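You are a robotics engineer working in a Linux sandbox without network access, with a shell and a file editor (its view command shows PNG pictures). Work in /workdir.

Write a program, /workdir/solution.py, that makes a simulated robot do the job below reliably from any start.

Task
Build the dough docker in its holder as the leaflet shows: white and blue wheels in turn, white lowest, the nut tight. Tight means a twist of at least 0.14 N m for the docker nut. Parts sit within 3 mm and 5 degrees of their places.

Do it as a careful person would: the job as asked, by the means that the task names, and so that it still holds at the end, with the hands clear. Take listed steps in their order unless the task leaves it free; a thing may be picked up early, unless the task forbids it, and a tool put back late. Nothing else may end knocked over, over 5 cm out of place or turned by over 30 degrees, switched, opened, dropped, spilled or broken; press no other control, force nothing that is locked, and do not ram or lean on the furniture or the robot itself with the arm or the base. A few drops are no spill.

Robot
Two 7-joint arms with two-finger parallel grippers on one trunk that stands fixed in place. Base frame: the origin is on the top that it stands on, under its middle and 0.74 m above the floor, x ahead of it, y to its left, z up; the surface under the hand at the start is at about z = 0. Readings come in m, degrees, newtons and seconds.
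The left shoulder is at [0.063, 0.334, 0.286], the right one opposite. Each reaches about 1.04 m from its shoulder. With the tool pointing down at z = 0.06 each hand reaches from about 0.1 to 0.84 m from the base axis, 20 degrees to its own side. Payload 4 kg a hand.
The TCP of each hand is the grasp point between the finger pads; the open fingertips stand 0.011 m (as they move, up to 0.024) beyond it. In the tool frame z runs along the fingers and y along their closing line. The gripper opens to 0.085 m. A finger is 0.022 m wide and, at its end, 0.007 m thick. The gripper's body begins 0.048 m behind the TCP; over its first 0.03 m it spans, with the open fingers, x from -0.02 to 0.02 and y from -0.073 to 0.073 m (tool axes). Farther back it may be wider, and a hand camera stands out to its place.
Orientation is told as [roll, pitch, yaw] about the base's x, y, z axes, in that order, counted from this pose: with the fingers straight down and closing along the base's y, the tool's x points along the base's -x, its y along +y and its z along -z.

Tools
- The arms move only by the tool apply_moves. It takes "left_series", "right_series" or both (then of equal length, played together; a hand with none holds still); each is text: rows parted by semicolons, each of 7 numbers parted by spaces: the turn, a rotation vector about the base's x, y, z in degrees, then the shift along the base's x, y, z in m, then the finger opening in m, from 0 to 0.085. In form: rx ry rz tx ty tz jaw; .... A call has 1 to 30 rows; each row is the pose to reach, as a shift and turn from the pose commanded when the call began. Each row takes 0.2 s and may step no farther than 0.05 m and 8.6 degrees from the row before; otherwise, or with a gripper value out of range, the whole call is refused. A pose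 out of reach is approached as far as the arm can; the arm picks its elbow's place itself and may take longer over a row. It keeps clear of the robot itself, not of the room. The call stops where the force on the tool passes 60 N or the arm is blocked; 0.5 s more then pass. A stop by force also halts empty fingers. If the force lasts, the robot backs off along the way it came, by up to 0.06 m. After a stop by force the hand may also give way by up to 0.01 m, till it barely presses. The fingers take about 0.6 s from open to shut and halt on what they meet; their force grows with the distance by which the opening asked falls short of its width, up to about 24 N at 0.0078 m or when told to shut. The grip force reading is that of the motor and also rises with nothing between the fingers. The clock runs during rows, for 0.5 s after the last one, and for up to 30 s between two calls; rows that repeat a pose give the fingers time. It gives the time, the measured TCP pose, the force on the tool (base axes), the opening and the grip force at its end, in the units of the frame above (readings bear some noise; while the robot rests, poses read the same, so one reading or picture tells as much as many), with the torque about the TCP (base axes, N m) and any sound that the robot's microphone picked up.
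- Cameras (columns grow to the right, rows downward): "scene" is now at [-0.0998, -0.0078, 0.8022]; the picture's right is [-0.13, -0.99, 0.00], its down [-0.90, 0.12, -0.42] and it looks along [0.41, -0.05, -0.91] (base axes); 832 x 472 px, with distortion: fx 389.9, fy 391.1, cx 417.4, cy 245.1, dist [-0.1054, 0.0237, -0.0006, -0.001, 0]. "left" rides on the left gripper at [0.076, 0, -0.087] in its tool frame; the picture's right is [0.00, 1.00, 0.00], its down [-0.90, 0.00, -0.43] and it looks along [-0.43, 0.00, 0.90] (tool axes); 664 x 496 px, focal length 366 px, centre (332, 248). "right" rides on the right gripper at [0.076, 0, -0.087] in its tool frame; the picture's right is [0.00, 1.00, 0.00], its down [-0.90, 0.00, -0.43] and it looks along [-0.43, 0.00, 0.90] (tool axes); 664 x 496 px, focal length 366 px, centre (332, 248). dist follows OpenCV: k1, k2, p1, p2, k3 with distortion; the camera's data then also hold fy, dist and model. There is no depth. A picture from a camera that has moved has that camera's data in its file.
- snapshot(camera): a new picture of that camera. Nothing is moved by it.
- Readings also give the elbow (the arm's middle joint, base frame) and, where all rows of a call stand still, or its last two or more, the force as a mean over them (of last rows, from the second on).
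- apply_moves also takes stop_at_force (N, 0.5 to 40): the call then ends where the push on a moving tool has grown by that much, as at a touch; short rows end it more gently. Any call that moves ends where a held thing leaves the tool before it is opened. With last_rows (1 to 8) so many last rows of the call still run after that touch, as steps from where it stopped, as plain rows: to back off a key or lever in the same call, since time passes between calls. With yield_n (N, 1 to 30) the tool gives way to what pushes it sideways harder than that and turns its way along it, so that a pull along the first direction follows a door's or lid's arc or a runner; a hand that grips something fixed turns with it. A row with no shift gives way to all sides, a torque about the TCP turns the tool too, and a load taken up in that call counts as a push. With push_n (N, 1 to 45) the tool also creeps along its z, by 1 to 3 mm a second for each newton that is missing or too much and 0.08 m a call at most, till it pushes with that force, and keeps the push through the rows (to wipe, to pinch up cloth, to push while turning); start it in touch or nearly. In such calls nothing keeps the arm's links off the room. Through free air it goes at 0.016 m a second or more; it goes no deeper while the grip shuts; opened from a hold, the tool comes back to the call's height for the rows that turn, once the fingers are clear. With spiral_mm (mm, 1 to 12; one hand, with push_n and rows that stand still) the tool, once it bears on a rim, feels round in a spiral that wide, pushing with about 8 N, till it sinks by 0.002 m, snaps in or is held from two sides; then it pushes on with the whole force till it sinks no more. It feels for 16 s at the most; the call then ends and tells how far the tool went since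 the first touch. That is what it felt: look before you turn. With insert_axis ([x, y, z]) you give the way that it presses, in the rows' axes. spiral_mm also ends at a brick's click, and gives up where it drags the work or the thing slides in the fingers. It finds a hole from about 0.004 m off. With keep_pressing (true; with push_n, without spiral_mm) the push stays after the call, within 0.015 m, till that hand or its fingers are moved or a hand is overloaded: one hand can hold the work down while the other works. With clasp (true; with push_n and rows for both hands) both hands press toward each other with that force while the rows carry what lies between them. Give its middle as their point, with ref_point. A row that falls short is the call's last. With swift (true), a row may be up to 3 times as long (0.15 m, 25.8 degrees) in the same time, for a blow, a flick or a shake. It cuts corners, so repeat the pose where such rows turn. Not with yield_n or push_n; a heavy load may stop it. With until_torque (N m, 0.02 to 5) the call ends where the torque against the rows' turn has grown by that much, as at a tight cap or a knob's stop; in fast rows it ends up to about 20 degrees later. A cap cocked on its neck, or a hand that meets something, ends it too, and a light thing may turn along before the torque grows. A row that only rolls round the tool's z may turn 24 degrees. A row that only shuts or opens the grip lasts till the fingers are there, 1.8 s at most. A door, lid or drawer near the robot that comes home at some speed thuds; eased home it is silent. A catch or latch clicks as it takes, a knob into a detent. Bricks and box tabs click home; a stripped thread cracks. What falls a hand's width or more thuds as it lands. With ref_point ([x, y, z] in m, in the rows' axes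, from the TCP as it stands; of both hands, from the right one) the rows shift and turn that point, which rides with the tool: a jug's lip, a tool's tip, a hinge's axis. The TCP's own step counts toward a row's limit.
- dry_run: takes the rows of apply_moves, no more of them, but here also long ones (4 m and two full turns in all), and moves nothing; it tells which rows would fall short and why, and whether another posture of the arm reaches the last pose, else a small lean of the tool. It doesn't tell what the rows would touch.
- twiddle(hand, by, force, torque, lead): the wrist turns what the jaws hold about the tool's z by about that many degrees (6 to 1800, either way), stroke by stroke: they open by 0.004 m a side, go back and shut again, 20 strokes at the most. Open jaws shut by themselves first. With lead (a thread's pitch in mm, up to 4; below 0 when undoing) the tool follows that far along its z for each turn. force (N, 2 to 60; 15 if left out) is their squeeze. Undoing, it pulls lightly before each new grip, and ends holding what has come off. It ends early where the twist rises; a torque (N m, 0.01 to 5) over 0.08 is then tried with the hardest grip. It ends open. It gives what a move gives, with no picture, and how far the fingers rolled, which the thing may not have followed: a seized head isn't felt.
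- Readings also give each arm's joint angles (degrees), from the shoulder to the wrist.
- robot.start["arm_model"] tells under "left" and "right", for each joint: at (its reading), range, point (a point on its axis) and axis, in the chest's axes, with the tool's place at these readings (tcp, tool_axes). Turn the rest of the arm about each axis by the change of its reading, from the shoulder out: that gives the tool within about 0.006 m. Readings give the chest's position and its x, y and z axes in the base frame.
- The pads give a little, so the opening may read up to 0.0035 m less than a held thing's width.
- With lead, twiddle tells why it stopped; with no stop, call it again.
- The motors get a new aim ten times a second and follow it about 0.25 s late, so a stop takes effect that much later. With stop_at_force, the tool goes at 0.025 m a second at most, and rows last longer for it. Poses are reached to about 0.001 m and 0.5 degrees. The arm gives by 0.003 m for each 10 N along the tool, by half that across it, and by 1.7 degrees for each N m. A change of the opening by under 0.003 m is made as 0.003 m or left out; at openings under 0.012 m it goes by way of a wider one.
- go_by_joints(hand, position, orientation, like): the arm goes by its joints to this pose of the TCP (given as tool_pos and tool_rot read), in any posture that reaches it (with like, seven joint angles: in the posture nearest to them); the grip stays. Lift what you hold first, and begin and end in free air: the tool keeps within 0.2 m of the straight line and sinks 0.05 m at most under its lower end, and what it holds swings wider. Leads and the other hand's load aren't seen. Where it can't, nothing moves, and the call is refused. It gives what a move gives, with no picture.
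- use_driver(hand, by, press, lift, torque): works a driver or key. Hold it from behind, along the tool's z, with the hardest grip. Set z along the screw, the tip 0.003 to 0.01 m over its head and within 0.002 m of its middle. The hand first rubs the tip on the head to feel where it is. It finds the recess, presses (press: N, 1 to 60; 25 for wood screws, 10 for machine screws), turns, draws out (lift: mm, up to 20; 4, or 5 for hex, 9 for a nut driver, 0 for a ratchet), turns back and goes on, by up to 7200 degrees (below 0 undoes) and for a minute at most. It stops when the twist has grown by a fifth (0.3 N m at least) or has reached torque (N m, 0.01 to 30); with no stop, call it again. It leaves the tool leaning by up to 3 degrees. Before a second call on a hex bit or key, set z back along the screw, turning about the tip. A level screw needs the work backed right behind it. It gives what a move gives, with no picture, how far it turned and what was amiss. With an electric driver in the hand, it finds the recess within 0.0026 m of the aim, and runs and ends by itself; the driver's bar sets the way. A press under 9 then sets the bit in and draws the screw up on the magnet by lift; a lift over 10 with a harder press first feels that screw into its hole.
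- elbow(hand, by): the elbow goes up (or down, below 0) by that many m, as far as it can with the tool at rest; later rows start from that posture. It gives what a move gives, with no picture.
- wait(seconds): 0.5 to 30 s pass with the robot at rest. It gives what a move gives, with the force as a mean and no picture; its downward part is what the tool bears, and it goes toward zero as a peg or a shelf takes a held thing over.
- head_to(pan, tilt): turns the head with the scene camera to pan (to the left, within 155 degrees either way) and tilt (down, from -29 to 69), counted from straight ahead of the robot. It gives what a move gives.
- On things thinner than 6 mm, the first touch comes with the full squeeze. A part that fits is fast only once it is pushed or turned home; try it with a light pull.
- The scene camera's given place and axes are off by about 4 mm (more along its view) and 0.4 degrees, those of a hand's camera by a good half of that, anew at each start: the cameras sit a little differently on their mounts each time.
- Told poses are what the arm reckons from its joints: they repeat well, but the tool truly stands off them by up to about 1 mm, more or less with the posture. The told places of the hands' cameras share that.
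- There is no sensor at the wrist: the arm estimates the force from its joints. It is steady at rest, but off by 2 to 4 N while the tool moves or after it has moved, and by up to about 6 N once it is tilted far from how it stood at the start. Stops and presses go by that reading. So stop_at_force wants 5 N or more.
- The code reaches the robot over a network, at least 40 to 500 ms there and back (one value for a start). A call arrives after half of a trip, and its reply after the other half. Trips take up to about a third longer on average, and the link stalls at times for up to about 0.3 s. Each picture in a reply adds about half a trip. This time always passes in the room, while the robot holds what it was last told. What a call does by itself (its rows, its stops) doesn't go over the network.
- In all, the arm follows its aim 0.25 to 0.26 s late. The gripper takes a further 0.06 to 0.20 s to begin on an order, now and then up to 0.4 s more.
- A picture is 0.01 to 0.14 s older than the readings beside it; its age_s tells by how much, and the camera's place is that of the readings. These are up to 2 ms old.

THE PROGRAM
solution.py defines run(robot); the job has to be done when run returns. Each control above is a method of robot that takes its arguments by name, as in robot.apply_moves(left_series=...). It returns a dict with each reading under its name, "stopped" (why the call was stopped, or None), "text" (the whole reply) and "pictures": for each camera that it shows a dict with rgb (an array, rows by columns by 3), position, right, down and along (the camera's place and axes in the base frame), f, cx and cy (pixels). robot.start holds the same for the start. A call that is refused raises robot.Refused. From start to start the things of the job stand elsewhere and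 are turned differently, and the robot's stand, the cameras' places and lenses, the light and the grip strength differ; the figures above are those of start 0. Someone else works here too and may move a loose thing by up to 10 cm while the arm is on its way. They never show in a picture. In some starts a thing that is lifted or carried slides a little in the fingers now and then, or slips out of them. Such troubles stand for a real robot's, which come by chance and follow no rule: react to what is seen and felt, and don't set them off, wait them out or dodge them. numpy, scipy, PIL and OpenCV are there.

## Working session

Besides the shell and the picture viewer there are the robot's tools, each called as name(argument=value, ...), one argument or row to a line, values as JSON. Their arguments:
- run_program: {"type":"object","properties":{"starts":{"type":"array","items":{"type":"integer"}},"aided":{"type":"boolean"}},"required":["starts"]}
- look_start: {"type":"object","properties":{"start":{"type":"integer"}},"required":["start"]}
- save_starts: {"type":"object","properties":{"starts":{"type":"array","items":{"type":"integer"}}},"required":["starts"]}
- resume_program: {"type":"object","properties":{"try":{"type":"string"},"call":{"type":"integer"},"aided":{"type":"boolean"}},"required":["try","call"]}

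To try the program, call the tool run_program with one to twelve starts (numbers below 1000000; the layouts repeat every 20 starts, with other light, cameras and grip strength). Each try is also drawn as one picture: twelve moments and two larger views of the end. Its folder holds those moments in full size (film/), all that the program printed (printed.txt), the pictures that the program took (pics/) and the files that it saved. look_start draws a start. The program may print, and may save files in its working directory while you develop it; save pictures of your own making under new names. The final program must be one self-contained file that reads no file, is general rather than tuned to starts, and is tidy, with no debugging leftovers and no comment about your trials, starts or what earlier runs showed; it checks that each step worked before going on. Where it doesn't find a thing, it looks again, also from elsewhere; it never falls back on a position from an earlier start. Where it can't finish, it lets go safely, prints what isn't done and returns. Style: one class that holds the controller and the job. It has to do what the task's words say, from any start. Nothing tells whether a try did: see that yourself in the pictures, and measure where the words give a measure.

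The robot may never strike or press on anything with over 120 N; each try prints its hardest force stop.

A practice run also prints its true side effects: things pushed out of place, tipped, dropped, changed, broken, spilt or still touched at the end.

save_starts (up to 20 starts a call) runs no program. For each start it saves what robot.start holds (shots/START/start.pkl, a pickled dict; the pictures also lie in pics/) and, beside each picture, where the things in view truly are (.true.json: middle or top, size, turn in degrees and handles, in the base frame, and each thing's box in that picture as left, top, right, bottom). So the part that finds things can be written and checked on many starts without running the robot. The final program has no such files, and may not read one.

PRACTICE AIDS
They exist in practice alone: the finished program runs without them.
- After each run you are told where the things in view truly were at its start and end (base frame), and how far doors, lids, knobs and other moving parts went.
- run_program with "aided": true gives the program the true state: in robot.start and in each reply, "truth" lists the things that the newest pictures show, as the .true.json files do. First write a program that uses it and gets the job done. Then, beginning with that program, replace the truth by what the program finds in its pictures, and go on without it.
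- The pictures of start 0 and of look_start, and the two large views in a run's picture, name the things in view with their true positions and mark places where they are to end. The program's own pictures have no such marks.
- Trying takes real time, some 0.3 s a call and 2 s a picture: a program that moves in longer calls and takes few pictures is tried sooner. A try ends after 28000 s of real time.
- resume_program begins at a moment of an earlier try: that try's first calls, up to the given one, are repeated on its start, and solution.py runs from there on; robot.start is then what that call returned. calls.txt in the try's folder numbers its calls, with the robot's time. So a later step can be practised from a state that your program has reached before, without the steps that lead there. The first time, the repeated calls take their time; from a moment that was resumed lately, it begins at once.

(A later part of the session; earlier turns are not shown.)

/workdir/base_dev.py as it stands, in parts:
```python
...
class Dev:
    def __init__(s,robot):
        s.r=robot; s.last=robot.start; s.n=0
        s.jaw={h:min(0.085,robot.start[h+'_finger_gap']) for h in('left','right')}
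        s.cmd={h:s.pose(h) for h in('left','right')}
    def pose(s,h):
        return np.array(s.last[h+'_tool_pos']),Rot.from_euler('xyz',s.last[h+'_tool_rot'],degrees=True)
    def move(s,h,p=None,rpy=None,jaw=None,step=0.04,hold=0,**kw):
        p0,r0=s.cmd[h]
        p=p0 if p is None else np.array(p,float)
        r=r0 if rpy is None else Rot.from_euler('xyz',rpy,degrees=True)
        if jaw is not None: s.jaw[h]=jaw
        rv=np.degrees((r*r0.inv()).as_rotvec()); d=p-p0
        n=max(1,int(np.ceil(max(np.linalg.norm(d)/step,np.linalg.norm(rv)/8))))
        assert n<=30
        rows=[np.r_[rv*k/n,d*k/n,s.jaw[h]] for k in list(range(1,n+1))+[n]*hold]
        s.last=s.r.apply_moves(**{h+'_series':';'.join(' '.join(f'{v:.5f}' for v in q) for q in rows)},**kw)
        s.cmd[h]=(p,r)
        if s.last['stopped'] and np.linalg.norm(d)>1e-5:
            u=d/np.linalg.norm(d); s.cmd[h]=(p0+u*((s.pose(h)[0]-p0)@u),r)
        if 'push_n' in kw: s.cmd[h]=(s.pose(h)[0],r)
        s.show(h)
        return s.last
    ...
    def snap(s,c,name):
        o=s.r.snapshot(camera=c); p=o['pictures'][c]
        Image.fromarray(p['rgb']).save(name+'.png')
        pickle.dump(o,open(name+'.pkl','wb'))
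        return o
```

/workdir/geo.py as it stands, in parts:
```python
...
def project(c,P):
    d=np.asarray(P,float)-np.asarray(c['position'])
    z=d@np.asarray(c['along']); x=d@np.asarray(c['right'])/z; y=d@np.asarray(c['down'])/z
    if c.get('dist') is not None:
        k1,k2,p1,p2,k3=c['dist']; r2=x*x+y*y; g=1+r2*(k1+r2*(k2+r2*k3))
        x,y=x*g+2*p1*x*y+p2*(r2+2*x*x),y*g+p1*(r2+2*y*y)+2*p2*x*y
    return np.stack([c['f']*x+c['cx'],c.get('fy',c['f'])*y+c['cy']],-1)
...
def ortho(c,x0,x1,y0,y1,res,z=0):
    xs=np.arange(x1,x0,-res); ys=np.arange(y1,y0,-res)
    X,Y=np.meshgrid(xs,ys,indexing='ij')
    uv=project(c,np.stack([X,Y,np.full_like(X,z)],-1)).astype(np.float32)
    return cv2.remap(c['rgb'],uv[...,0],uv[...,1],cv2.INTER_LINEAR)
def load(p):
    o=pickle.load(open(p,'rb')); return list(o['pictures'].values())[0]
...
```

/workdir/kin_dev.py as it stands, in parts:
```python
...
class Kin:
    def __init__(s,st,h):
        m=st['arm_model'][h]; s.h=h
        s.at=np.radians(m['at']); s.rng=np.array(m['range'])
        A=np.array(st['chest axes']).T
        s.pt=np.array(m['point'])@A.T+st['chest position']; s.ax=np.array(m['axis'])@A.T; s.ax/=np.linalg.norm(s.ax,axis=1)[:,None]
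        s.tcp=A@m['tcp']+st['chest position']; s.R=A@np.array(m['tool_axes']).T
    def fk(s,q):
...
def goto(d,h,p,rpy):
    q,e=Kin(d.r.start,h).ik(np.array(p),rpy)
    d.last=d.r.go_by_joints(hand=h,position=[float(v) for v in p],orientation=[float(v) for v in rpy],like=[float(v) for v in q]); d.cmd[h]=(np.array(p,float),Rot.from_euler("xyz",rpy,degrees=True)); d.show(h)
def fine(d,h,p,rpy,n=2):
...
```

View /workdir/pics/x2.png

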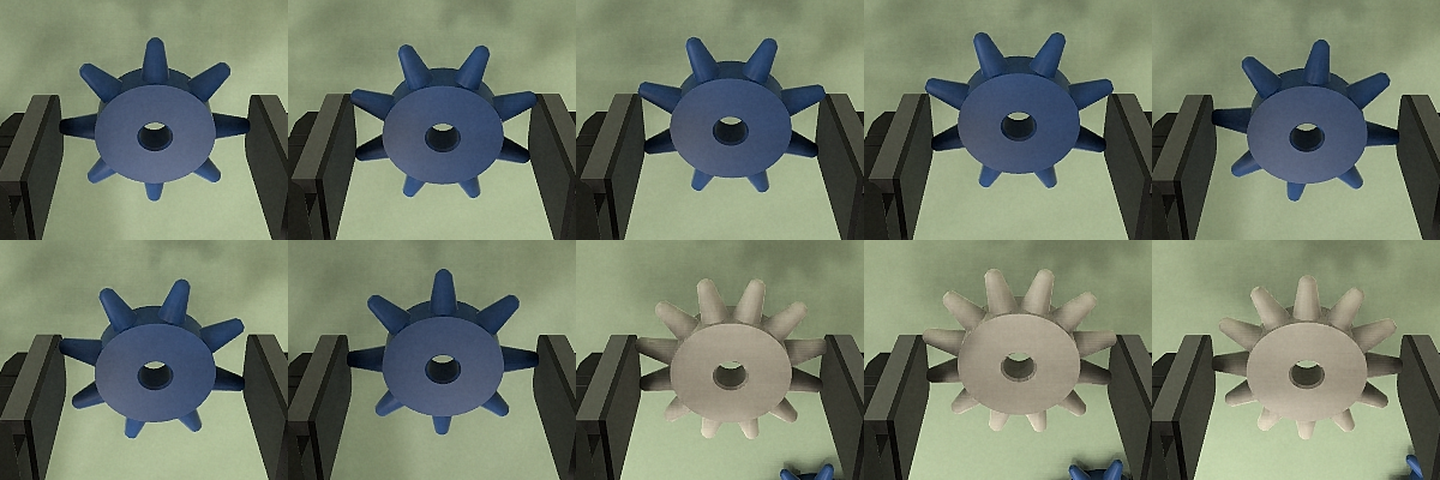

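```bash
cd /workdir; cat > stats.py <<'E'
from geo import *
import collections
np.set_printoptions(precision=2,suppress=True,linewidth=150)
S=collections.defaultdict(list);TT=[]
for s in range(20):
    st=pickle.load(open(f'shots/{s}/start.pkl','rb'))
    for cn,c in st['pictures'].items():
        I=cv2.GaussianBlur(c['rgb'].astype(np.float32),(0,0),0.6)+4
        a=np.log(I[...,0]/I[...,1]);b=np.log(I[...,2]/I[...,1]);l=np.log(I.mean(2))
        g=(a<-0.04)&(b<-0.12)&(a>-0.5)&(b>-0.7)&(l>4.2)&(a+b<-0.3)
        if g.sum()<5000: continue
        T=np.array([np.median(a[g]),np.median(b[g]),np.median(l[g])]);TT.append(T)
        for t in json.load(open(f'shots/{s}/pics/000_{cn}.true.json'))['things']:
            r={'end disc':.009,'white pin wheel':.011,'blue pin wheel':.011,'wheel spacer':.007,'docker nut':.0085}.get(t['name'])
            if not r: continue
            bx=t['box']
            if bx[0]<2 or bx[1]<2 or bx[2]>I.shape[1]-3 or bx[3]>I.shape[0]-3: continue
            an=np.arange(16)*np.pi/8;P=np.array(t['centre'])+np.stack([r*np.cos(an),r*np.sin(an),0*an],1)
            uv=project(c,P);uv+=np.array([(bx[0]+bx[2])/2,(bx[1]+bx[3])/2])-uv.mean(0)
            u,v=np.round(uv).astype(int).T
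            S[(t['name'],cn=='scene')].append(np.array([np.median(a[v,u]),np.median(b[v,u]),np.median(l[v,u])])-T)
print('table',np.percentile(TT,[0,10,50,90,100],axis=0).T)
for k in sorted(S): print(k,len(S[k]),*np.percentile(S[k],[2,10,50,90,98],axis=0).T)
E
python3 stats.py
```

```text
Traceback (most recent call last):
  File "/workdir/stats.py", line 16, in <module>
    bx=t['box']
       ~^^^^^^^
KeyError: 'box'
```

```bash
cd /workdir; sed -i "s/if not r: continue/if not r or 'box' not in t: continue/" stats.py; python3 stats.py; python3 - <<'E'
from geo import *
from PIL import Image
rows=[]
for name in ('docker nut','wheel spacer'):
  for cams in (('scene',),('left','right')):
    ims=[]
    for s in range(20):
        st=pickle.load(open(f'shots/{s}/start.pkl','rb'))
        for cn in cams:
            c=st['pictures'][cn]
            for t in json.load(open(f'shots/{s}/pics/000_{cn}.true.json'))['things']:
                if t['name']==name and 'box' in t:
                    x,y,z=t['centre'];ims.append(ortho(c,x-0.03,x+0.03,y-0.03,y+0.03,0.00075,z)[:80,:80]);break
    ims=(ims+[np.zeros((80,80,3),np.uint8)]*20)[:20];rows.append(np.hstack(ims))
Image.fromarray(np.vstack(rows)).save('pics/x1.png')
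E
```

```text
table [[-0.19 -0.14 -0.1  -0.06 -0.04]
 [-0.3  -0.26 -0.22 -0.18 -0.14]
 [ 4.47  4.66  4.84  4.98  5.09]]
('blue pin wheel', False) 34 [-0.42 -0.4  -0.35 -0.26 -0.21] [0.59 0.63 0.66 0.68 0.69] [-0.53 -0.48 -0.36 -0.24 -0.22]
('blue pin wheel', True) 59 [-0.39 -0.38 -0.35 -0.3  -0.23] [0.6  0.63 0.66 0.67 0.68] [-0.61 -0.56 -0.47 -0.3  -0.21]
('docker nut', False) 12 [0.07 0.08 0.11 0.12 0.13] [0.11 0.12 0.17 0.21 0.25] [-0.34 -0.31  0.31  0.72  0.73]
('docker nut', True) 20 [0.09 0.09 0.1  0.12 0.12] [0.09 0.09 0.12 0.14 0.15] [-0.45 -0.44 -0.32 -0.12 -0.05]
('end disc', False) 24 [0.31 0.31 0.33 0.36 0.37] [-1.18 -1.14 -1.01 -0.58 -0.5 ] [-0.3  -0.22 -0.06  0.19  0.35]
('end disc', True) 38 [0.31 0.32 0.34 0.35 0.36] [-1.08 -1.03 -0.94 -0.82 -0.78] [-0.34 -0.28 -0.11 -0.04 -0.01]
('wheel spacer', False) 73 [0.08 0.09 0.11 0.12 0.13] [0.11 0.14 0.17 0.19 0.19] [-1.27 -1.14 -0.86 -0.56 -0.45]
('wheel spacer', True) 99 [0.01 0.03 0.06 0.09 0.11] [-0.02  0.01  0.06  0.11  0.12] [-1.46 -1.38 -1.19 -0.99 -0.51]
('white pin wheel', False) 27 [0.12 0.12 0.13 0.14 0.14] [0.1  0.11 0.12 0.13 0.13] [0.21 0.23 0.34 0.4  0.49]
('white pin wheel', True) 60 [0.12 0.13 0.13 0.14 0.14] [0.11 0.11 0.12 0.13 0.14] [0.08 0.21 0.28 0.38 0.43]
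```

View /workdir/pics/x1.png

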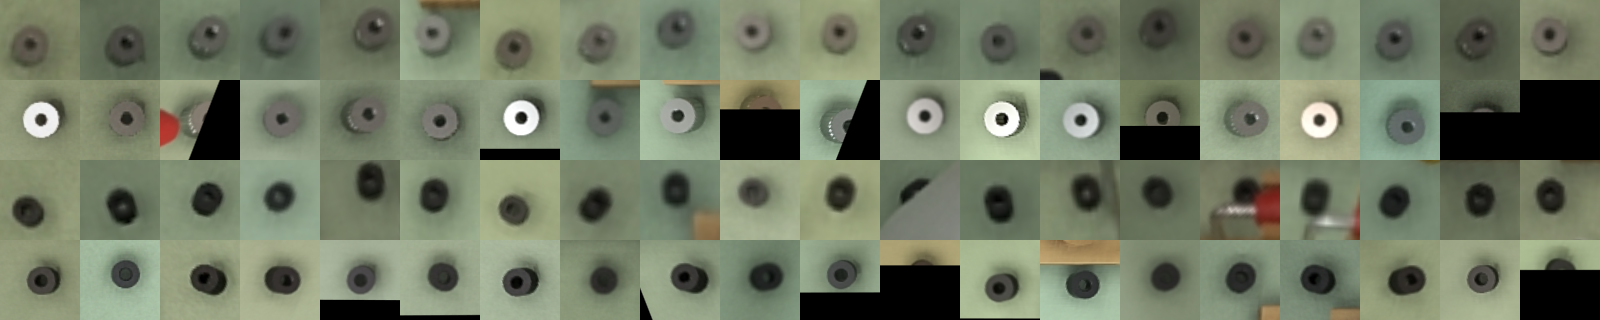

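```bash
cd /workdir; cat > t1.py <<'E'
from geo import *
from PIL import Image
def feats(c):
    I=cv2.GaussianBlur(c['rgb'].astype(np.float32),(0,0),0.8)+4
    a=np.log(I[...,0]/I[...,1]);b=np.log(I[...,2]/I[...,1]);l=np.log(I.mean(2))
    g=(a<-0.03)&(b<-0.1)&(a>-0.3)&(b>-0.45)&(l>4.2)&(a+b<-0.22)
    return a-np.median(a[g]),b-np.median(b[g]),l-np.median(l[g])
ims=[]
for c in [pickle.load(open(f'shots/{s}/start.pkl','rb'))['pictures']['scene'] for s in (0,10)]+[load('runs/002_start0/a9.pkl'),load('runs/002_start0/a5.pkl')]:
    a,b,l=feats(c)
    v=np.dstack([a/0.2,b/0.2,-l/1.2]);v=np.clip(128+127*v,0,255).astype(np.uint8)
    ims.append(cv2.copyMakeBorder(v,0,496-v.shape[0],0,832-v.shape[1],0))
Image.fromarray(np.vstack([np.hstack(ims[:2]),np.hstack(ims[2:])])).save('pics/x1.png')
E
python3 t1.py
```

```text
(no output)
```

View /workdir/pics/x1.png

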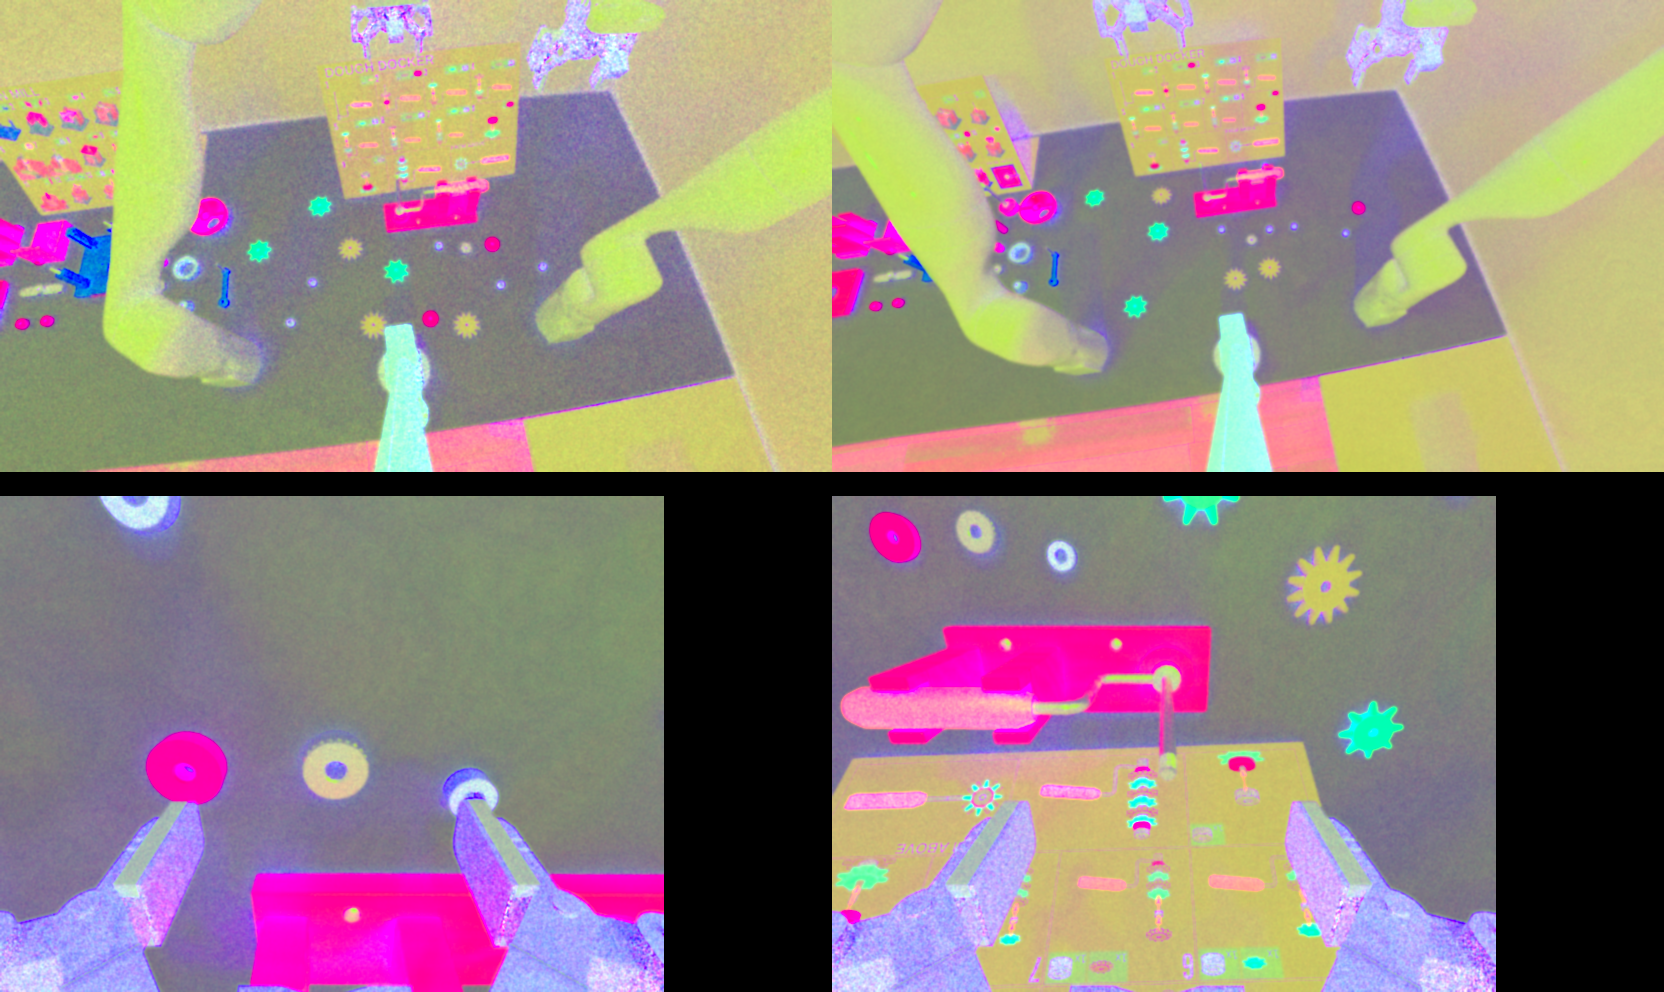

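```bash
cd /workdir; df -h . | tail -1; cat > core.py <<'E'
"""Builds the dough docker in its holder: end disc, six wheels with spacers, end disc, nut.

Lengths are in metres, angles in degrees and places in the base frame unless said otherwise.
"""
from types import SimpleNamespace as Item

import cv2
import numpy as np
from scipy import ndimage
from scipy.optimize import least_squares, minimize
from scipy.spatial.transform import Rotation

# The kit. face: radius of the flat top; reach: radius over the pins; tone: its colour class.
PARTS = {
    "end disc": Item(face=0.015, reach=0.015, height=0.008, pins=0, tone="yellow"),
    "white wheel": Item(face=0.017, reach=0.028, height=0.010, pins=12, tone="grey"),
    "blue wheel": Item(face=0.017, reach=0.028, height=0.010, pins=8, tone="blue"),
    "spacer": Item(face=0.010, reach=0.010, height=0.010, pins=0, tone="grey"),
    "nut": Item(face=0.013, reach=0.013, height=0.012, pins=0, tone="grey"),
}
STACK = ["end disc", "white wheel", "spacer", "blue wheel", "spacer", "white wheel", "spacer",
         "blue wheel", "spacer", "white wheel", "spacer", "blue wheel", "end disc"]
BORE = 0.0046           # radius of the parts' holes
SHOULDER_Z = 0.038      # the stack begins here
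TIP_Z = 0.179           # top of the axle
TIP_RADIUS = 0.0034
KIT_RADIUS = 0.47       # things farther from the axle than this belong to other kits

# Solids as (middle, half size, rounding about the upright), about the axle's foot.
HOLDER = [((0, -0.0695, 0.007), (0.035, 0.102, 0.007), 0),       # base plate
          ((0, -0.122, 0.053), (0.021, 0.045, 0.053), 0),        # cradle
          ((0, -0.138, 0.097), (0.013, 0.060, 0.013), 0),        # handle
          ((0, -0.045, 0.051), (0.004, 0.040, 0.051), 0),        # crank
          ((0, 0, 0.019), (0, 0, 0.019), 0.020),                 # socket
          ((0, 0, TIP_Z / 2), (0, 0, TIP_Z / 2), 0.005)]         # axle
MAST = [((0, 0, 0.04), (0, 0, 0.04), 0.052),
        ((-0.015, 0, 0.088), (0.088, 0.026, 0.014), 0),
        ((-0.02, 0, 0.43), (0.005, 0, 0.33), 0.024)]
LEAFLET = Item(width=0.42, length=0.306, lean=30)

HANDS = ("left", "right")
TOOL_DOWN = np.diag([-1.0, 1.0, -1.0])
UP = np.array([0.0, 0.0, 1.0])
UPPER_ARM, FOREARM, WRIST_TO_TCP = 0.4208, 0.3143, 0.3095
OPEN = 0.085
TRAVEL_Z = 0.235        # TCP height at which a held part clears the axle
HOVER = 0.045           # height over the grip from which a part is looked at
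PALM = 0.042            # the axle's tip may come this far behind the TCP


class Stuck(Exception):
    """A step could not be done."""


class DockerBuilder:
    """The controller (arm model, clearance, motion, vision) and the job."""

    def __init__(self, robot):
        self.robot = robot
        self.state = robot.start
        self.arms = {hand: self.read_arm_model(hand) for hand in HANDS}
        self.aim = {hand: self.tool_pose(hand) for hand in HANDS}
        self.jaw = {hand: OPEN for hand in HANDS}
        self.held = {hand: None for hand in HANDS}
        self.mounts = {}        # camera -> correction of its told place
        self.holder = None      # x, y, yaw of the axle's foot
        self.leaflet = None     # x, y, yaw of the middle of its lower edge
        self.clutter = None     # distance field of walls and other people's things
        self.tip = None         # x, y of the axle's tip
        self.parts = []         # loose parts as last seen
        self.placed = 0         # how many of STACK are on the axle

    # ------------------------------------------------------------------ geometry

    @staticmethod
    def turn(axis, degrees):
        return Rotation.from_euler(axis, degrees, degrees=True).as_matrix()

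    def attitude(self, yaw, tilt=0.0):
        """Tool axes for a yaw and a tilt about the fingers' closing line."""
        return self.turn("z", yaw) @ self.turn("y", tilt) @ TOOL_DOWN

    @staticmethod
    def circle(radius, count, z=0.0):
        angle = np.arange(count) * 2 * np.pi / count
        return np.stack([radius * np.cos(angle), radius * np.sin(angle), np.full(count, z)], -1)

    @staticmethod
    def grid(*axes):
        return np.stack(np.meshgrid(*axes, indexing="ij"), -1).astype(float)

    @staticmethod
    def placed_at(poses, points):
        """Points of a thing that stands on the table, for one or many (x, y, yaw)."""
        x, y, yaw = np.moveaxis(np.asarray(poses)[..., None, :], -1, 0)
        cos, sin = np.cos(np.radians(yaw)), np.sin(np.radians(yaw))
        u, v, w = np.asarray(points, float).T
        return np.stack([x + cos * u - sin * v, y + sin * u + cos * v, w + 0 * x], -1)

    @staticmethod
    def finger_reach(gap):
        """How far the fingertips stand beyond the TCP at this opening."""
        return np.sqrt(0.057 ** 2 - (gap / 2 - 0.005) ** 2) - 0.0325

    def stack_top(self, count=None):
        count = self.placed if count is None else count
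        return SHOULDER_Z + sum(PARTS[kind].height for kind in STACK[:count])

    # ------------------------------------------------------------------ arm model

    def read_arm_model(self, hand):
        model = self.state["arm_model"][hand]
        axes, origin = np.array(self.state["chest axes"]).T, np.array(self.state["chest position"])
        joint_axes = np.array(model["axis"]) @ axes.T
        points = np.array(model["point"]) @ axes.T + origin
        return Item(at=np.array(model["at"]), limits=np.array(model["range"]), points=points,
                    axes=joint_axes / np.linalg.norm(joint_axes, axis=1, keepdims=True),
                    tcp=axes @ model["tcp"] + origin, tool=axes @ np.array(model["tool_axes"]).T,
                    shoulder=np.r_[points[0, :2], points[1, 2]], sense=np.sign(joint_axes[0, 2]))

    def forward(self, hand, joints):
        """TCP, tool axes, joint points and joint axes for rows of joint angles."""
        arm = self.arms[hand]
        change = np.radians(np.atleast_2d(joints) - arm.at)
        rot, shift = np.tile(np.eye(3), (len(change), 1, 1)), 0.0
        points, axes = [], []
        for i in range(7):
            points.append(rot @ arm.points[i] + shift)
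            axes.append(rot @ arm.axes[i])
            rot = rot @ Rotation.from_rotvec(np.outer(change[:, i], arm.axes[i])).as_matrix()
            shift = points[-1] - rot @ arm.points[i]
        return rot @ arm.tcp + shift, rot @ arm.tool, np.stack(points, 1), np.stack(axes, 1)

    def inverse(self, hand, places, attitudes):
        """Elbow-up joint angles for rows of tool poses, and which of them can be reached."""
        arm = self.arms[hand]
        places = np.reshape(places, (-1, 3))
        attitudes = np.broadcast_to(attitudes, (len(places), 3, 3))
        x, y, z = (places - WRIST_TO_TCP * attitudes[:, :, 2] - arm.shoulder).T
        span, bearing = np.sqrt(x * x + y * y + z * z), np.arctan2(y, x)
        elbow = np.arccos(np.clip((span ** 2 - UPPER_ARM ** 2 - FOREARM ** 2)
                                  / (2 * UPPER_ARM * FOREARM), -1, 0.99))
        pitch = np.arctan2(np.hypot(x, y), z) - np.arctan2(FOREARM * np.sin(elbow),
                                                           UPPER_ARM + FOREARM * np.cos(elbow))
        outward = np.cos(bearing) * attitudes[:, 0, 2] + np.sin(bearing) * attitudes[:, 1, 2]
        yaw = np.arctan2(-attitudes[:, 0, 1], attitudes[:, 1, 1])
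        joints = np.degrees(np.stack(
            [arm.sense * bearing, pitch, 0 * x, elbow, 0 * x, np.pi - pitch - elbow - np.arcsin(outward),
             (arm.sense * (yaw - bearing)) % (2 * np.pi) - np.pi], 1))
        freedom = np.array([1, 1, 0.1, 1, 1, 1, 1])
        for _ in range(15):
            tcp, tool, points, axes = self.forward(hand, joints)
            error = np.c_[places - tcp, 0.3 * Rotation.from_matrix(attitudes @ tool.swapaxes(1, 2)).as_rotvec()]
            miss = np.linalg.norm(error, axis=1)
            if miss.max() < 1e-4:
                break
            jac = np.concatenate([np.cross(axes, tcp[:, None] - points), 0.3 * axes], 2).swapaxes(1, 2) * freedom
            step = freedom * (jac.swapaxes(1, 2) @ np.linalg.solve(
                jac @ jac.swapaxes(1, 2) + 2e-5 * np.eye(6), error[..., None]))[..., 0]
            joints += np.degrees(step * np.minimum(1, 0.3 / (np.abs(step).max(1, keepdims=True) + 1e-9)))
        slack = np.minimum(joints - arm.limits[:, 0], arm.limits[:, 1] - joints) - [5, 5, 5, 2, 5, 5, 6]
        return joints, (miss < 5e-4) & (slack.min(1) > 0) & (joints[:, 3] > 22) & (np.abs(joints[:, 4]) < 80)

    def body(self, hand, joints, gap, load=None):
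        """Balls (middles for each row of joint angles, radii) that cover arm, hand and load."""
        tip, balls = self.finger_reach(gap), []
        for side in (-1, 1):
            balls += [(x, side * (gap / 2 + 0.0035), tip - 0.0035, 0.004) for x in (-0.0075, 0, 0.0075)]
            balls += [(x, side * (gap / 2 + 0.0065), tip - back, 0.008)
                      for x in (-0.005, 0.005) for back in (0.013, 0.025, 0.038)]
            balls += [(x, side * y, z, 0.014) for x in (-0.006, 0.006) for y, z in
                      np.linspace((gap / 2 + 0.024, tip - 0.05), (0.052 + gap / 10, -0.07), 3)]
            balls += [(0, side * 0.018, -0.072, 0.028), (0.055, side * 0.025, -0.165, 0.032)]
        balls += [(0, 0, -back, 0.049) for back in (0.11, 0.15, 0.19, 0.23, 0.27)]
        balls += [(0.081, 0, -0.098, 0.023), (0.052, 0, -0.11, 0.02)]
        if load:
            rim = self.circle(PARTS[load.kind].reach - 0.005, 8) @ load.level.T + load.middle
            balls += [(*point, 0.0055) for point in rim]
        balls = np.array(balls)
        tcp, tool, points, _ = self.forward(hand, joints)
        links = [points[:, a] + share * (points[:, b] - points[:, a])
                 for a, b, shares in ((1, 3, (0.42, 0.56, 0.7, 0.85, 1)), (3, 5, (0.2, 0.4, 0.6, 0.8, 1)))
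                 for share in shares]
        middles = np.concatenate([tcp[:, None] + balls[:, :3] @ tool.swapaxes(1, 2), np.stack(links, 1)], 1)
        return middles, np.r_[balls[:, 3], np.full(len(links), 0.06)]

    def standing_body(self, hand):
        middles, radii = self.body(hand, self.joints(hand), self.gap(hand))
        shoulder, elbow = self.arms[hand].shoulder, np.array(self.state[hand + "_elbow"])
        root = [shoulder + share * (elbow - shoulder) for share in (0, 0.14, 0.28)]
        return np.r_[middles[0], root], np.r_[radii, 0.065, 0.065, 0.065]

    # ------------------------------------------------------------------ clearance

    def solids(self):
        """The fixed things as (axes, middle, half size, rounding)."""
        solids = [(np.eye(3), *solid) for solid in MAST]
        solids += [(np.eye(3), (*arm.shoulder[:2], 0.165), (0, 0, 0.165), 0.05) for arm in self.arms.values()]
        if self.holder is None:
            return solids + [(np.eye(3), (0.6, 0, 0.12), (0.4, 1, 0.12), 0)]
        shapes = list(HOLDER)
        if self.placed:
            shapes.append(((0, 0, self.stack_top() / 2), (0, 0, self.stack_top() / 2), 0.029))
        solids += [(self.turn("z", self.holder[2]), self.placed_at(self.holder, [middle])[0], half, rounding)
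                   for middle, half, rounding in shapes]
        if self.leaflet is not None:
            axes = self.turn("z", self.leaflet[2]) @ self.turn("y", LEAFLET.lean)
            middle = np.r_[self.leaflet[:2], 0] + axes @ (0.03, 0, LEAFLET.length / 2)
            solids.append((axes, middle, (0.03, LEAFLET.width / 2, LEAFLET.length / 2), 0))
        return solids

    def clearance(self, hand, joints, gap, load=None, parts=(), other_arm=None):
        """The least distance between the arm and anything but the table, for rows of joint angles."""
        middles, radii = self.body(hand, joints, gap, load)
        solids = self.solids()
        for part in parts:
            shape = PARTS[part.kind]
            solids.append((np.eye(3), (*part.xy, part.top / 2), (0, 0, part.top / 2), shape.reach))
        distance = np.full(middles.shape[:2], 1.0)
        for axes, middle, half, rounding in solids:
            x, y, z = np.moveaxis(np.maximum(np.abs((middles - middle) @ axes) - half, 0), -1, 0)
            distance = np.minimum(distance, np.hypot(np.maximum(np.hypot(x, y) - rounding, 0), z))
        if self.clutter is not None:
            cells = np.moveaxis((middles - self.clutter.origin) / self.clutter.cell, -1, 0)
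            distance = np.minimum(distance, ndimage.map_coordinates(self.clutter.field, cells, order=1, mode="nearest"))
        other = self.other(hand)
        for middle, radius in zip(*(self.standing_body(other) if other_arm is None else other_arm)):
            if radius > 0.013:
                distance = np.minimum(distance, np.linalg.norm(middles - middle, axis=-1) - radius - 0.015)
        return (distance - radii).min(1)

    # ------------------------------------------------------------------ readings and motion

    @staticmethod
    def other(hand):
        return HANDS[1 - HANDS.index(hand)]

    def tool_pose(self, hand):
        return np.array(self.state[hand + "_tool_pos"]), self.turn("xyz", self.state[hand + "_tool_rot"]) @ TOOL_DOWN

    def joints(self, hand):
        return np.array(self.state[hand + "_joint angles"])

    def gap(self, hand):
        return self.state[hand + "_finger_gap"]

    def call(self, control, **arguments):
        reply = getattr(self.robot, control)(**arguments)
        self.state = {**self.state, **reply}
        return reply

    def slide(self, hand, place=None, attitude=None, jaw=None, step=0.03, rest=0, **options):
        """Moves the tool along a straight line. Tells whether it got there without a stop."""
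        start, start_attitude = self.aim[hand]
        place = start if place is None else np.array(place, float)
        attitude = start_attitude if attitude is None else attitude
        if jaw is not None:
            self.jaw[hand] = float(np.clip(jaw, 0, OPEN))
        shift = place - start
        spin = Rotation.from_matrix(attitude @ start_attitude.T).as_rotvec(degrees=True)
        length = np.linalg.norm(shift)
        count = int(np.clip(np.ceil(max(length / step, np.linalg.norm(spin) / 6)), 1, 30 - rest))
        shares = np.r_[np.arange(1, count + 1) / count, np.ones(rest)]
        rows = "; ".join(" ".join(f"{value:.5f}" for value in (*spin * share, *shift * share, self.jaw[hand]))
                         for share in shares)
        stopped = self.call("apply_moves", **{hand + "_series": rows}, **options)["stopped"]
        reached = self.tool_pose(hand)[0]
        if stopped and length > 1e-4:
            place = start + shift * ((reached - start) @ shift) / length ** 2
        off = np.linalg.norm(reached - place)
        self.aim[hand] = (reached if stopped and off > 0.002 else place), attitude
        return not stopped and off < 0.004

    def rise(self, hand, z=TRAVEL_Z):
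        """Draws the tool back along its own axis until it is at this height."""
        for _ in range(3):
            place, attitude = self.aim[hand]
            if place[2] > z - 0.002:
                break
            self.slide(hand, place + attitude[:, 2] * (z - place[2]) / attitude[2, 2])

    def park_joints(self, hand):
        return np.array([-20.0 if hand == "left" else 0.0, -4, 0, 84, 0, 100, 0])

    def route_clearance(self, hand, route):
        path = np.concatenate([np.linspace(a, b, 25) for a, b in zip([self.joints(hand)] + route, route)])
        room = self.clearance(hand, path, self.gap(hand), self.held[hand])
        return room.min() - min(room[0], room[-1], 0.02) + 0.004

    def go(self, hand, goal):
        """Takes the arm to these joint angles, by a detour where the direct way isn't clear."""
        here = self.joints(hand)
        routes = [[goal]]
        for share in (0.5, 0.2, 0.8):
            for lift in (8, 18):
                routes.append([here + share * (goal - here) + [0, -lift, 0, 0, 0, lift, 0], goal])
        routes += [[np.r_[self.park_joints(hand)[:6], wrist], goal] for wrist in (here[6], goal[6])]
        for route in routes:
            if self.route_clearance(hand, route) > 0 and all(self.go_straight(hand, stop) for stop in route):
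                return True
            if self.held[hand] and not self.holds(hand):
                break
        return False

    def go_straight(self, hand, joints, pose=None):
        place, attitude = pose or (value[0] for value in self.forward(hand, joints)[:2])
        angles = Rotation.from_matrix(attitude @ TOOL_DOWN).as_euler("xyz", degrees=True)
        try:
            stopped = self.call("go_by_joints", hand=hand, position=place.tolist(), orientation=angles.tolist(),
                                like=joints.tolist())["stopped"]
        except self.robot.Refused:
            return False
        arrived = not stopped and np.linalg.norm(self.tool_pose(hand)[0] - place) < 0.003
        self.aim[hand] = (place, attitude) if arrived else self.tool_pose(hand)
        return arrived

    def travel(self, hand, place, attitude):
        """Takes the hand to a pose in free air, with the other arm out of the way."""
        joints, reachable = self.inverse(hand, place, attitude)
        return bool(reachable[0]) and self.park(self.other(hand)) and self.go(hand, joints[0])

    def park(self, hand):
        goal = self.park_joints(hand)
        if np.abs(self.joints(hand) - goal)[[1, 3, 5]].max() < 3 and abs(self.joints(hand)[0] - goal[0]) < 10:
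            return True
        self.rise(hand)
        goal[6] = np.clip(self.joints(hand)[6], -90, 90)
        return self.go(hand, goal)

    def holds(self, hand):
        """Whether the fingers are still held apart by the part they took."""
        load = self.held[hand]
        return load is not None and -0.007 < self.gap(hand) - 2 * PARTS[load.kind].reach < 0.003

    # ------------------------------------------------------------------ cameras

    def take(self, camera):
        return self.develop(camera, self.call("snapshot", camera=camera)["pictures"][camera])

    def develop(self, camera, shot):
        """A picture with its camera's data and its colours as they differ from the table's."""
        rgb = shot["rgb"].astype(np.float32)
        logs = np.log(cv2.GaussianBlur(rgb, (0, 0), 0.8) + 4)
        red, blue, light = logs[..., 0] - logs[..., 1], logs[..., 2] - logs[..., 1], logs.mean(2)
        table = (red + blue < -0.2) & (np.abs(red + 0.1) < 0.2) & (np.abs(blue + 0.25) < 0.25) & (light > 4)
        if not table.any():
            table = light > 0
        for _ in range(3):
            red, blue = red - np.median(red[table]), blue - np.median(blue[table])
            table = np.hypot(red, blue) <= max(0.05, np.hypot(red, blue).min())
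        light -= np.median(light[table])

        def ramp(value, zero, one):
            return np.clip((value - zero) / (one - zero), 0, 1).astype(np.float32)

        dark = ramp(light, -0.75, -1.05)
        plain = ramp(np.abs(red - blue), 0.26, 0.18) * ramp(red + blue, 0.62, 0.48)
        tones = {"table": ramp(np.hypot(red, blue), 0.11, 0.06) * (1 - dark),
                 "grey": np.maximum(ramp(red + blue, 0.06, 0.19), dark) * plain,
                 "yellow": ramp(-blue - red, 0.08, 0.25) * ramp(red, 0.12, 0.2),
                 "blue": ramp(blue - red, 0.3, 0.6) * ramp(blue, 0.2, 0.35),
                 "warm": ramp(red, 0.2, 0.35) * ramp(-blue - red, 0.25, 0.08),
                 "red": ramp(red, 0.65, 0.85), "light": light.astype(np.float32)}
        soft = cv2.GaussianBlur(rgb, (0, 0), 0.6)
        mean = soft.mean(2, keepdims=True)
        return Item(camera=camera, tones=tones, edges=mean + 2.5 * (soft - mean), size=rgb.shape[:2],
                    place=np.array(shot["position"]), axes=np.array([shot["right"], shot["down"], shot["along"]]).T,
                    focal=np.array([shot["f"], shot.get("fy", shot["f"])]), middle=np.array([shot["cx"], shot["cy"]]),
                    dist=shot.get("dist"), bodies=[self.standing_body(hand) for hand in HANDS])

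    def camera_pose(self, picture, mount=None):
        mount = self.mounts.get(picture.camera, np.zeros(6)) if mount is None else mount
        return picture.place + picture.axes @ mount[:3], picture.axes @ Rotation.from_rotvec(mount[3:]).as_matrix()

    def project(self, picture, points, mount=None):
        place, axes = self.camera_pose(picture, mount)
        x, y, z = np.moveaxis((points - place) @ axes, -1, 0)
        z = np.maximum(z, np.maximum(np.hypot(x, y) / 2, 1e-4))
        x, y = x / z, y / z
        if picture.dist is not None:
            k1, k2, p1, p2, k3 = picture.dist
            r2 = x * x + y * y
            gain = 1 + r2 * (k1 + r2 * (k2 + r2 * k3))
            x, y = (x * gain + 2 * p1 * x * y + p2 * (r2 + 2 * x * x),
                    y * gain + p1 * (r2 + 2 * y * y) + 2 * p2 * x * y)
        return np.stack([x, y], -1) * picture.focal + picture.middle

    def sample(self, picture, layer, points, outside=0.0):
        """A layer of the picture where these points (rows by columns by 3) show in it."""
        pixels = self.project(picture, points).astype(np.float32)
        return cv2.remap(layer, pixels, None, cv2.INTER_LINEAR, borderValue=(outside,) * 3)

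    def hidden(self, picture, fixtures=True):
        """1 where the robot, the holder or the leaflet covers the picture."""
        corners = self.grid((-1, 1), (-1, 1), (-1, 1)).reshape(-1, 3)
        ball = np.r_[corners / np.sqrt(3), np.eye(3), -np.eye(3)] * 1.15
        place, axes = self.camera_pose(picture)
        hulls = [middle + radius * ball for middles, radii in picture.bodies for middle, radius in zip(middles, radii)
                 if (middle - place) @ axes[:, 2] > radius + 0.01]
        solids = self.solids() if fixtures else self.solids()[:len(MAST) + len(HANDS)]
        for solid_axes, middle, half, rounding in solids:
            hull = (corners * half)[:, None] + self.circle(rounding + 0.002, 12)
            hull = middle + hull.reshape(-1, 3) @ solid_axes.T
            hull[:, 2] = np.clip(hull[:, 2], 0, place[2] - 0.1)
            if ((hull - place) @ axes[:, 2]).max() > 0.05:
                hulls.append(hull)
        mask = np.zeros(picture.size, np.uint8)
        for hull in hulls:
            cv2.fillConvexPoly(mask, cv2.convexHull(np.round(self.project(picture, hull)).astype(np.int32)), 1)
        return mask.astype(np.float32)

    # ------------------------------------------------------------------ finding the fixed things

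    def match(self, picture, template, poses):
        """The (x, y, yaw) at or near these poses where (layer, points, weight) fit best, and the fit."""
        def fit(candidates):
            return sum(weight * self.sample(picture, layer, self.placed_at(candidates, points)).mean(1)
                       for layer, points, weight in template)

        poses = poses.reshape(-1, 3)
        best = poses[np.argmax(np.concatenate([fit(chunk) for chunk in np.array_split(poses, len(poses) // 8000 + 1)]))]
        for size in (1, 0.5, 0.25, 0.1):
            steps = np.arange(-4, 5) * size
            poses = best + self.grid(steps * 0.004, steps * 0.004, steps * 1.5).reshape(-1, 3)
            fits = fit(poses)
            best = poses[np.argmax(fits)]
        return best, fits.max()

    def find_fixtures(self, picture):
        """Finds the holder by its wooden plate and red handle, and the leaflet behind it."""
        def rim(grow, z):
            ys, xs = np.linspace(-0.165, 0.026, 12), np.linspace(-0.03, 0.03, 5)
            return ([(-0.035 - grow, y, 0 if grow > 0 else z) for y in ys]
                    + [(0.035 + grow, y, z) for y in ys[-3:]]
                    + [(x, y, z) for x in xs for y in (0.0325 + grow, -0.1715 - grow)])

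        def blurred(tone, sigma):
            return cv2.GaussianBlur(picture.tones[tone], (0, 0), sigma)

        handle = [(0, y, 0.1) for y in np.linspace(-0.19, -0.087, 8)]
        warm, red, table = blurred("warm", 1), blurred("red", 1), blurred("table", 1)
        rough = [(warm, rim(-0.012, 0.014)[::2], 1), (warm, rim(0.014, 0.014)[::2], -1), (red, handle, 1)]
        start = self.holder if self.holder is not None else self.match(picture, rough, self.grid(
            np.arange(0.15, 0.65, 0.012), np.arange(-0.5, 0.5, 0.012), np.arange(-180, 180, 10)))[0]
        holder, fit = self.match(picture, [(warm, rim(-0.003, 0.007), 1), (warm, rim(0.003, 0.007), -1),
                                           (red, handle, 0.5)], start)
        if fit < 0.8:
            return False
        self.holder = holder

        def border(grow):
            half, lean = LEAFLET.width / 2, self.turn("y", LEAFLET.lean)
            lower = [(-grow, y, 0) for y in np.linspace(0.01 - half, half - 0.01, 20)]
            return lower + [lean @ (0, side * (half + grow), z) for side in (-1, 1) for z in np.linspace(0.01, 0.12, 6)]

        start = self.match(picture, [(table, border(0.012), 1), (table, border(-0.012), -1)], holder + self.grid(
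            np.arange(0.03, 0.3, 0.01), np.arange(-0.3, 0.2, 0.01), np.arange(-30, 31, 3) - holder[2]))[0]
        leaflet, fit = self.match(picture, [(table, border(0.004), 1), (table, border(-0.004), -1)], start)
        self.leaflet = leaflet if fit > 0.3 else None
        return True

    def map_clutter(self, picture):
        """Takes whatever else stands on the table as tall as its outline in the picture allows."""
        cell, origin = 0.01, np.array([-0.1, -0.95, 0.0])
        floor = origin + cell * self.grid(np.arange(100), np.arange(190), [0])[:, :, 0]
        hidden = cv2.dilate(self.hidden(picture), np.ones((11, 11)))
        table = cv2.blur(picture.tones["table"], (3, 3))
        unseen = self.sample(picture, hidden, floor, 1) > 0.1
        taken = (self.sample(picture, table, floor) < 0.5) & ~unseen & (floor[..., 0] > 0.02)
        labels, count = ndimage.label(taken)
        small = ndimage.sum(taken, labels, np.arange(count + 1)) < 70
        taken &= ~(small[labels] & (np.linalg.norm(floor[..., :2] - self.holder[:2], axis=-1) < KIT_RADIUS - 0.05))
        walls = taken & (ndimage.sum(taken, labels, np.arange(count + 1)) > 400)[labels]
        distance, nearest = ndimage.distance_transform_edt(unseen, return_indices=True)
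        guessed = walls[tuple(nearest)] & (distance < 15)
        layers = [taken | guessed]
        for z in np.arange(1, 45) * cell:
            layers.append(layers[-1] & (self.sample(picture, table, floor + z * UP) < 0.5))
        field = ndimage.distance_transform_edt(~np.stack(layers, -1), sampling=cell) - cell / 2
        self.clutter = Item(origin=origin, cell=cell, field=field, bare=~(layers[0] | unseen))

    # ------------------------------------------------------------------ finding the parts

    def fit_ring(self, picture, rims, guess, window, level=np.eye(3), depth=0.0):
        """Where the rims (radius, height, only its near half) line up best with the picture's edges.

        The ring lies in the x, y plane of level; it is sought within window of guess in that plane,
        and within depth along the line of sight. Gives its place and the mean contrast of the rims.
        """
        eye = self.camera_pose(picture)[0] - guess
        pixel = np.linalg.norm(eye) / picture.focal[0]
        outer, inner = [], []
        for radius, height, near_half in rims:
            way = self.circle(1, int(np.clip(radius * 5000, 32, 72)))
            if near_half:
                way = way[way @ (level.T @ eye) > 0.3 * np.linalg.norm((level.T @ eye)[:2])]
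            outer.append(way * (radius + 0.9 * pixel) + height * UP)
            inner.append(way * (radius - 0.9 * pixel) + height * UP)
        probes = np.stack([np.concatenate(outer), np.concatenate(inner)]) @ level.T
        moves = np.array([level[:, 0], level[:, 1], eye / np.linalg.norm(eye)])

        def contrast(shifts):
            out, inside = (self.sample(picture, picture.edges, (guess + shifts @ moves)[:, None] + side)
                           for side in probes)
            step = np.linalg.norm(out - inside, axis=-1) / (out + inside + 40).mean(-1)
            return np.tanh(step / 0.35).mean(1)

        steps = np.arange(-np.ceil(window / pixel), np.ceil(window / pixel) + 1) * pixel
        shifts = self.grid(steps, steps, np.linspace(-depth, depth, 5) if depth else [0]).reshape(-1, 3)
        best = shifts[np.argmax(contrast(shifts))]
        for size in (0.4, 0.15, 0.06):
            steps = np.arange(-3, 4) * size * pixel
            shifts = best + self.grid(steps, steps, steps * 5 if depth else [0]).reshape(-1, 3)
            fits = contrast(shifts)
            best = shifts[np.argmax(fits)]
        return guess + best @ moves, fits.max()

    @staticmethod
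    def rims(kind):
        shape = PARTS[kind]
        rims = [(shape.face, 0, False), (BORE, 0, False)]
        return rims if shape.pins else rims + [(shape.face, -shape.height, True)]

    def pin_angle(self, picture, kind, xy):
        shape = PARTS[kind]
        rings = np.array([self.circle(radius, 96) for radius in (0.021, 0.023, 0.025)]) + (*xy, shape.height / 2)
        wave = np.fft.fft(self.sample(picture, picture.tones[shape.tone], rings).sum(0))[shape.pins]
        return -np.degrees(np.angle(wave)) / shape.pins

    def detect(self, picture):
        """The parts that lie flat in the picture, and a test whether a place on the table shows in it."""
        close = picture.camera != "scene"
        place = self.camera_pose(picture)[0]
        cell, span = (0.00125, min(0.5, 1.5 * place[2])) if close else (0.002, 0.7)
        steps = np.arange(-span, span, cell)
        plane = self.grid(steps + (place[0] if close else 0.4), steps + place[1], [0.01])[:, :, 0]
        shown = 1 - self.sample(picture, self.hidden(picture), plane, 1)
        shown[np.linalg.norm(plane - place, axis=-1) > 1.9 * place[2]] = 0
        radius = np.linalg.norm(self.grid(*[np.arange(-30, 31) * cell] * 2), axis=-1)

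        def ring_mean(layer, inner, outer):
            ring = ((radius >= inner) & (radius <= outer)).astype(np.float32)
            share = cv2.filter2D(shown, -1, ring / ring.sum())
            return cv2.filter2D(layer * shown, -1, ring / ring.sum()) / np.maximum(share, 0.05), share

        tones = {tone: self.sample(picture, picture.tones[tone], plane)
                 for tone in ("table", "grey", "yellow", "blue", "light")}
        peaks = []
        for kind, shape in PARTS.items():
            face, face_shown = ring_mean(tones[shape.tone], 0.0055, shape.face - 0.0005)
            around, around_shown = ring_mean(tones[shape.tone], shape.reach + 0.0015, shape.reach + 0.006)
            table = ring_mean(tones["table"], shape.reach + 0.004, shape.reach + 0.009)[0]
            score = (face - around) * (face_shown > 0.6) * (around_shown > 0.4) * (table > 0.35)
            if shape.pins:
                score *= np.clip(ring_mean(tones[shape.tone], 0.019, 0.025)[0] / 0.2, 0, 1)
            elif shape.tone == "grey" and not close:
                dark = ring_mean(tones["light"], 0.004, 0.009)[0] - ring_mean(tones["light"], 0.02, 0.03)[0] < -0.55
                score *= np.where(dark == (kind == "spacer"), 1.2, 0.7)
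            for index in np.argwhere((score == cv2.dilate(score, np.ones((9, 9)))) & (score > 0.45)):
                peaks.append((score[tuple(index)] + 0.2 * bool(shape.pins), kind, plane[tuple(index)]))
        found = []
        for score, kind, point in sorted(peaks, key=lambda peak: -peak[0]):
            shape = PARTS[kind]
            point = place + (point - place) * (place[2] - shape.height) / (place[2] - point[2])
            if any(np.linalg.norm(point[:2] - part.xy) < 0.9 * (shape.face + PARTS[part.kind].face) for part in found):
                continue
            contrast = 0.0
            if close:
                point, contrast = self.fit_ring(picture, self.rims(kind), point, 0.005)
            found.append(Item(kind=kind, xy=point[:2], top=shape.height, score=score, contrast=contrast,
                              angle=self.pin_angle(picture, kind, point[:2]) if shape.pins else 0.0,
                              range=np.linalg.norm(point - place), pixel=self.project(picture, point), failures=0))
        plain = cv2.erode(shown, (radius < 0.016).astype(np.uint8), borderValue=0)

        def shows(xy):
            index = np.round((xy - plane[0, 0, :2]) / cell).astype(int)
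            return bool((index >= 0).all() and (index < len(steps)).all() and plain[tuple(index)] > 0.9)

        return [part for part in found if self.ours(part.xy)], shows

    def ours(self, xy):
        """Whether a part here can belong to this kit: near the holder, or where the table was bare."""
        if np.linalg.norm(xy - self.holder[:2]) < KIT_RADIUS:
            return True
        if self.clutter is None:
            return False
        row, column = np.round((xy - self.clutter.origin[:2]) / self.clutter.cell).astype(int)
        patch = self.clutter.bare[max(row - 1, 0):max(row + 2, 0), max(column - 1, 0):max(column + 2, 0)]
        return patch.size == 9 and patch.all()
E
cat > off.py <<'E'
import pickle,json,numpy as np,sys,time,importlib
import core
from core import *
class Fake:
    Refused=RuntimeError
    def __init__(s,st): s.start=st
NAME={'end disc':'end disc','white pin wheel':'white wheel','blue pin wheel':'blue wheel','wheel spacer':'spacer','docker nut':'nut'}
E
cat > t2.py <<'E'
from off import *
from PIL import Image
np.set_printoptions(precision=1,suppress=True)
for s in range(20):
    st=pickle.load(open(f'shots/{s}/start.pkl','rb')); b=DockerBuilder(Fake(st))
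    th=json.load(open(f'shots/{s}/pics/000_scene.true.json'))['things']
    t=time.time();p=b.develop('scene',st['pictures']['scene']);ok=b.find_fixtures(p);t1=time.time()-t
    fr=[x for x in th if x['name']=='docker frame'][0]['centre'];lf=[x for x in th if x['name']=='leaflet']
    t=time.time();b.map_clutter(p);t2=time.time()-t
    out=f"{s} {ok} holder {(b.holder[:2]-[fr[0],fr[1]+0.089])*1000} {b.holder[2]:.1f}"
    if lf and b.leaflet is not None: out+=f" leaf {(b.leaflet[:2]-[lf[0]['centre'][0]-0.0965,lf[0]['centre'][1]])*1000} {b.leaflet[2]-lf[0]['yaw']-90:.1f}"
    T=[(NAME[x['name']],np.array(x['centre'][:2]),x['yaw']) for x in th if x['name'] in NAME]
    for cn in ('scene','left','right'):
        t=time.time();p=b.develop(cn,st['pictures'][cn]);found,shows=b.detect(p);t3=time.time()-t
        for k,xy,yaw in T:
            m=[f for f in found if np.linalg.norm(f.xy-xy)<0.02]
            if not m:
                if cn=='scene' or shows(xy): out+=f" |{cn} MISS {k} {xy.tolist()} shown={shows(xy)}"
            elif m[0].kind!=k: out+=f" |{cn} {k} as {m[0].kind}"
            elif PARTS[k].pins:
                per=360/PARTS[k].pins;e=(m[0].angle-yaw+per/2)%per-per/2
                if abs(e)>5: out+=f" |{cn} ang {k} {e:.0f}"
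        for f in found:
            if min(np.linalg.norm(f.xy-xy) for k,xy,_ in T)>0.02: out+=f" |{cn} FALSE {f.kind} {f.xy.round(3).tolist()} {f.score:.2f}"
    print(out,f"t {t1:.1f} {t2:.1f} {t3:.1f}")
E
python3 t2.py
```

```text
/dev/vda        252G  1.7G   80G   3% /
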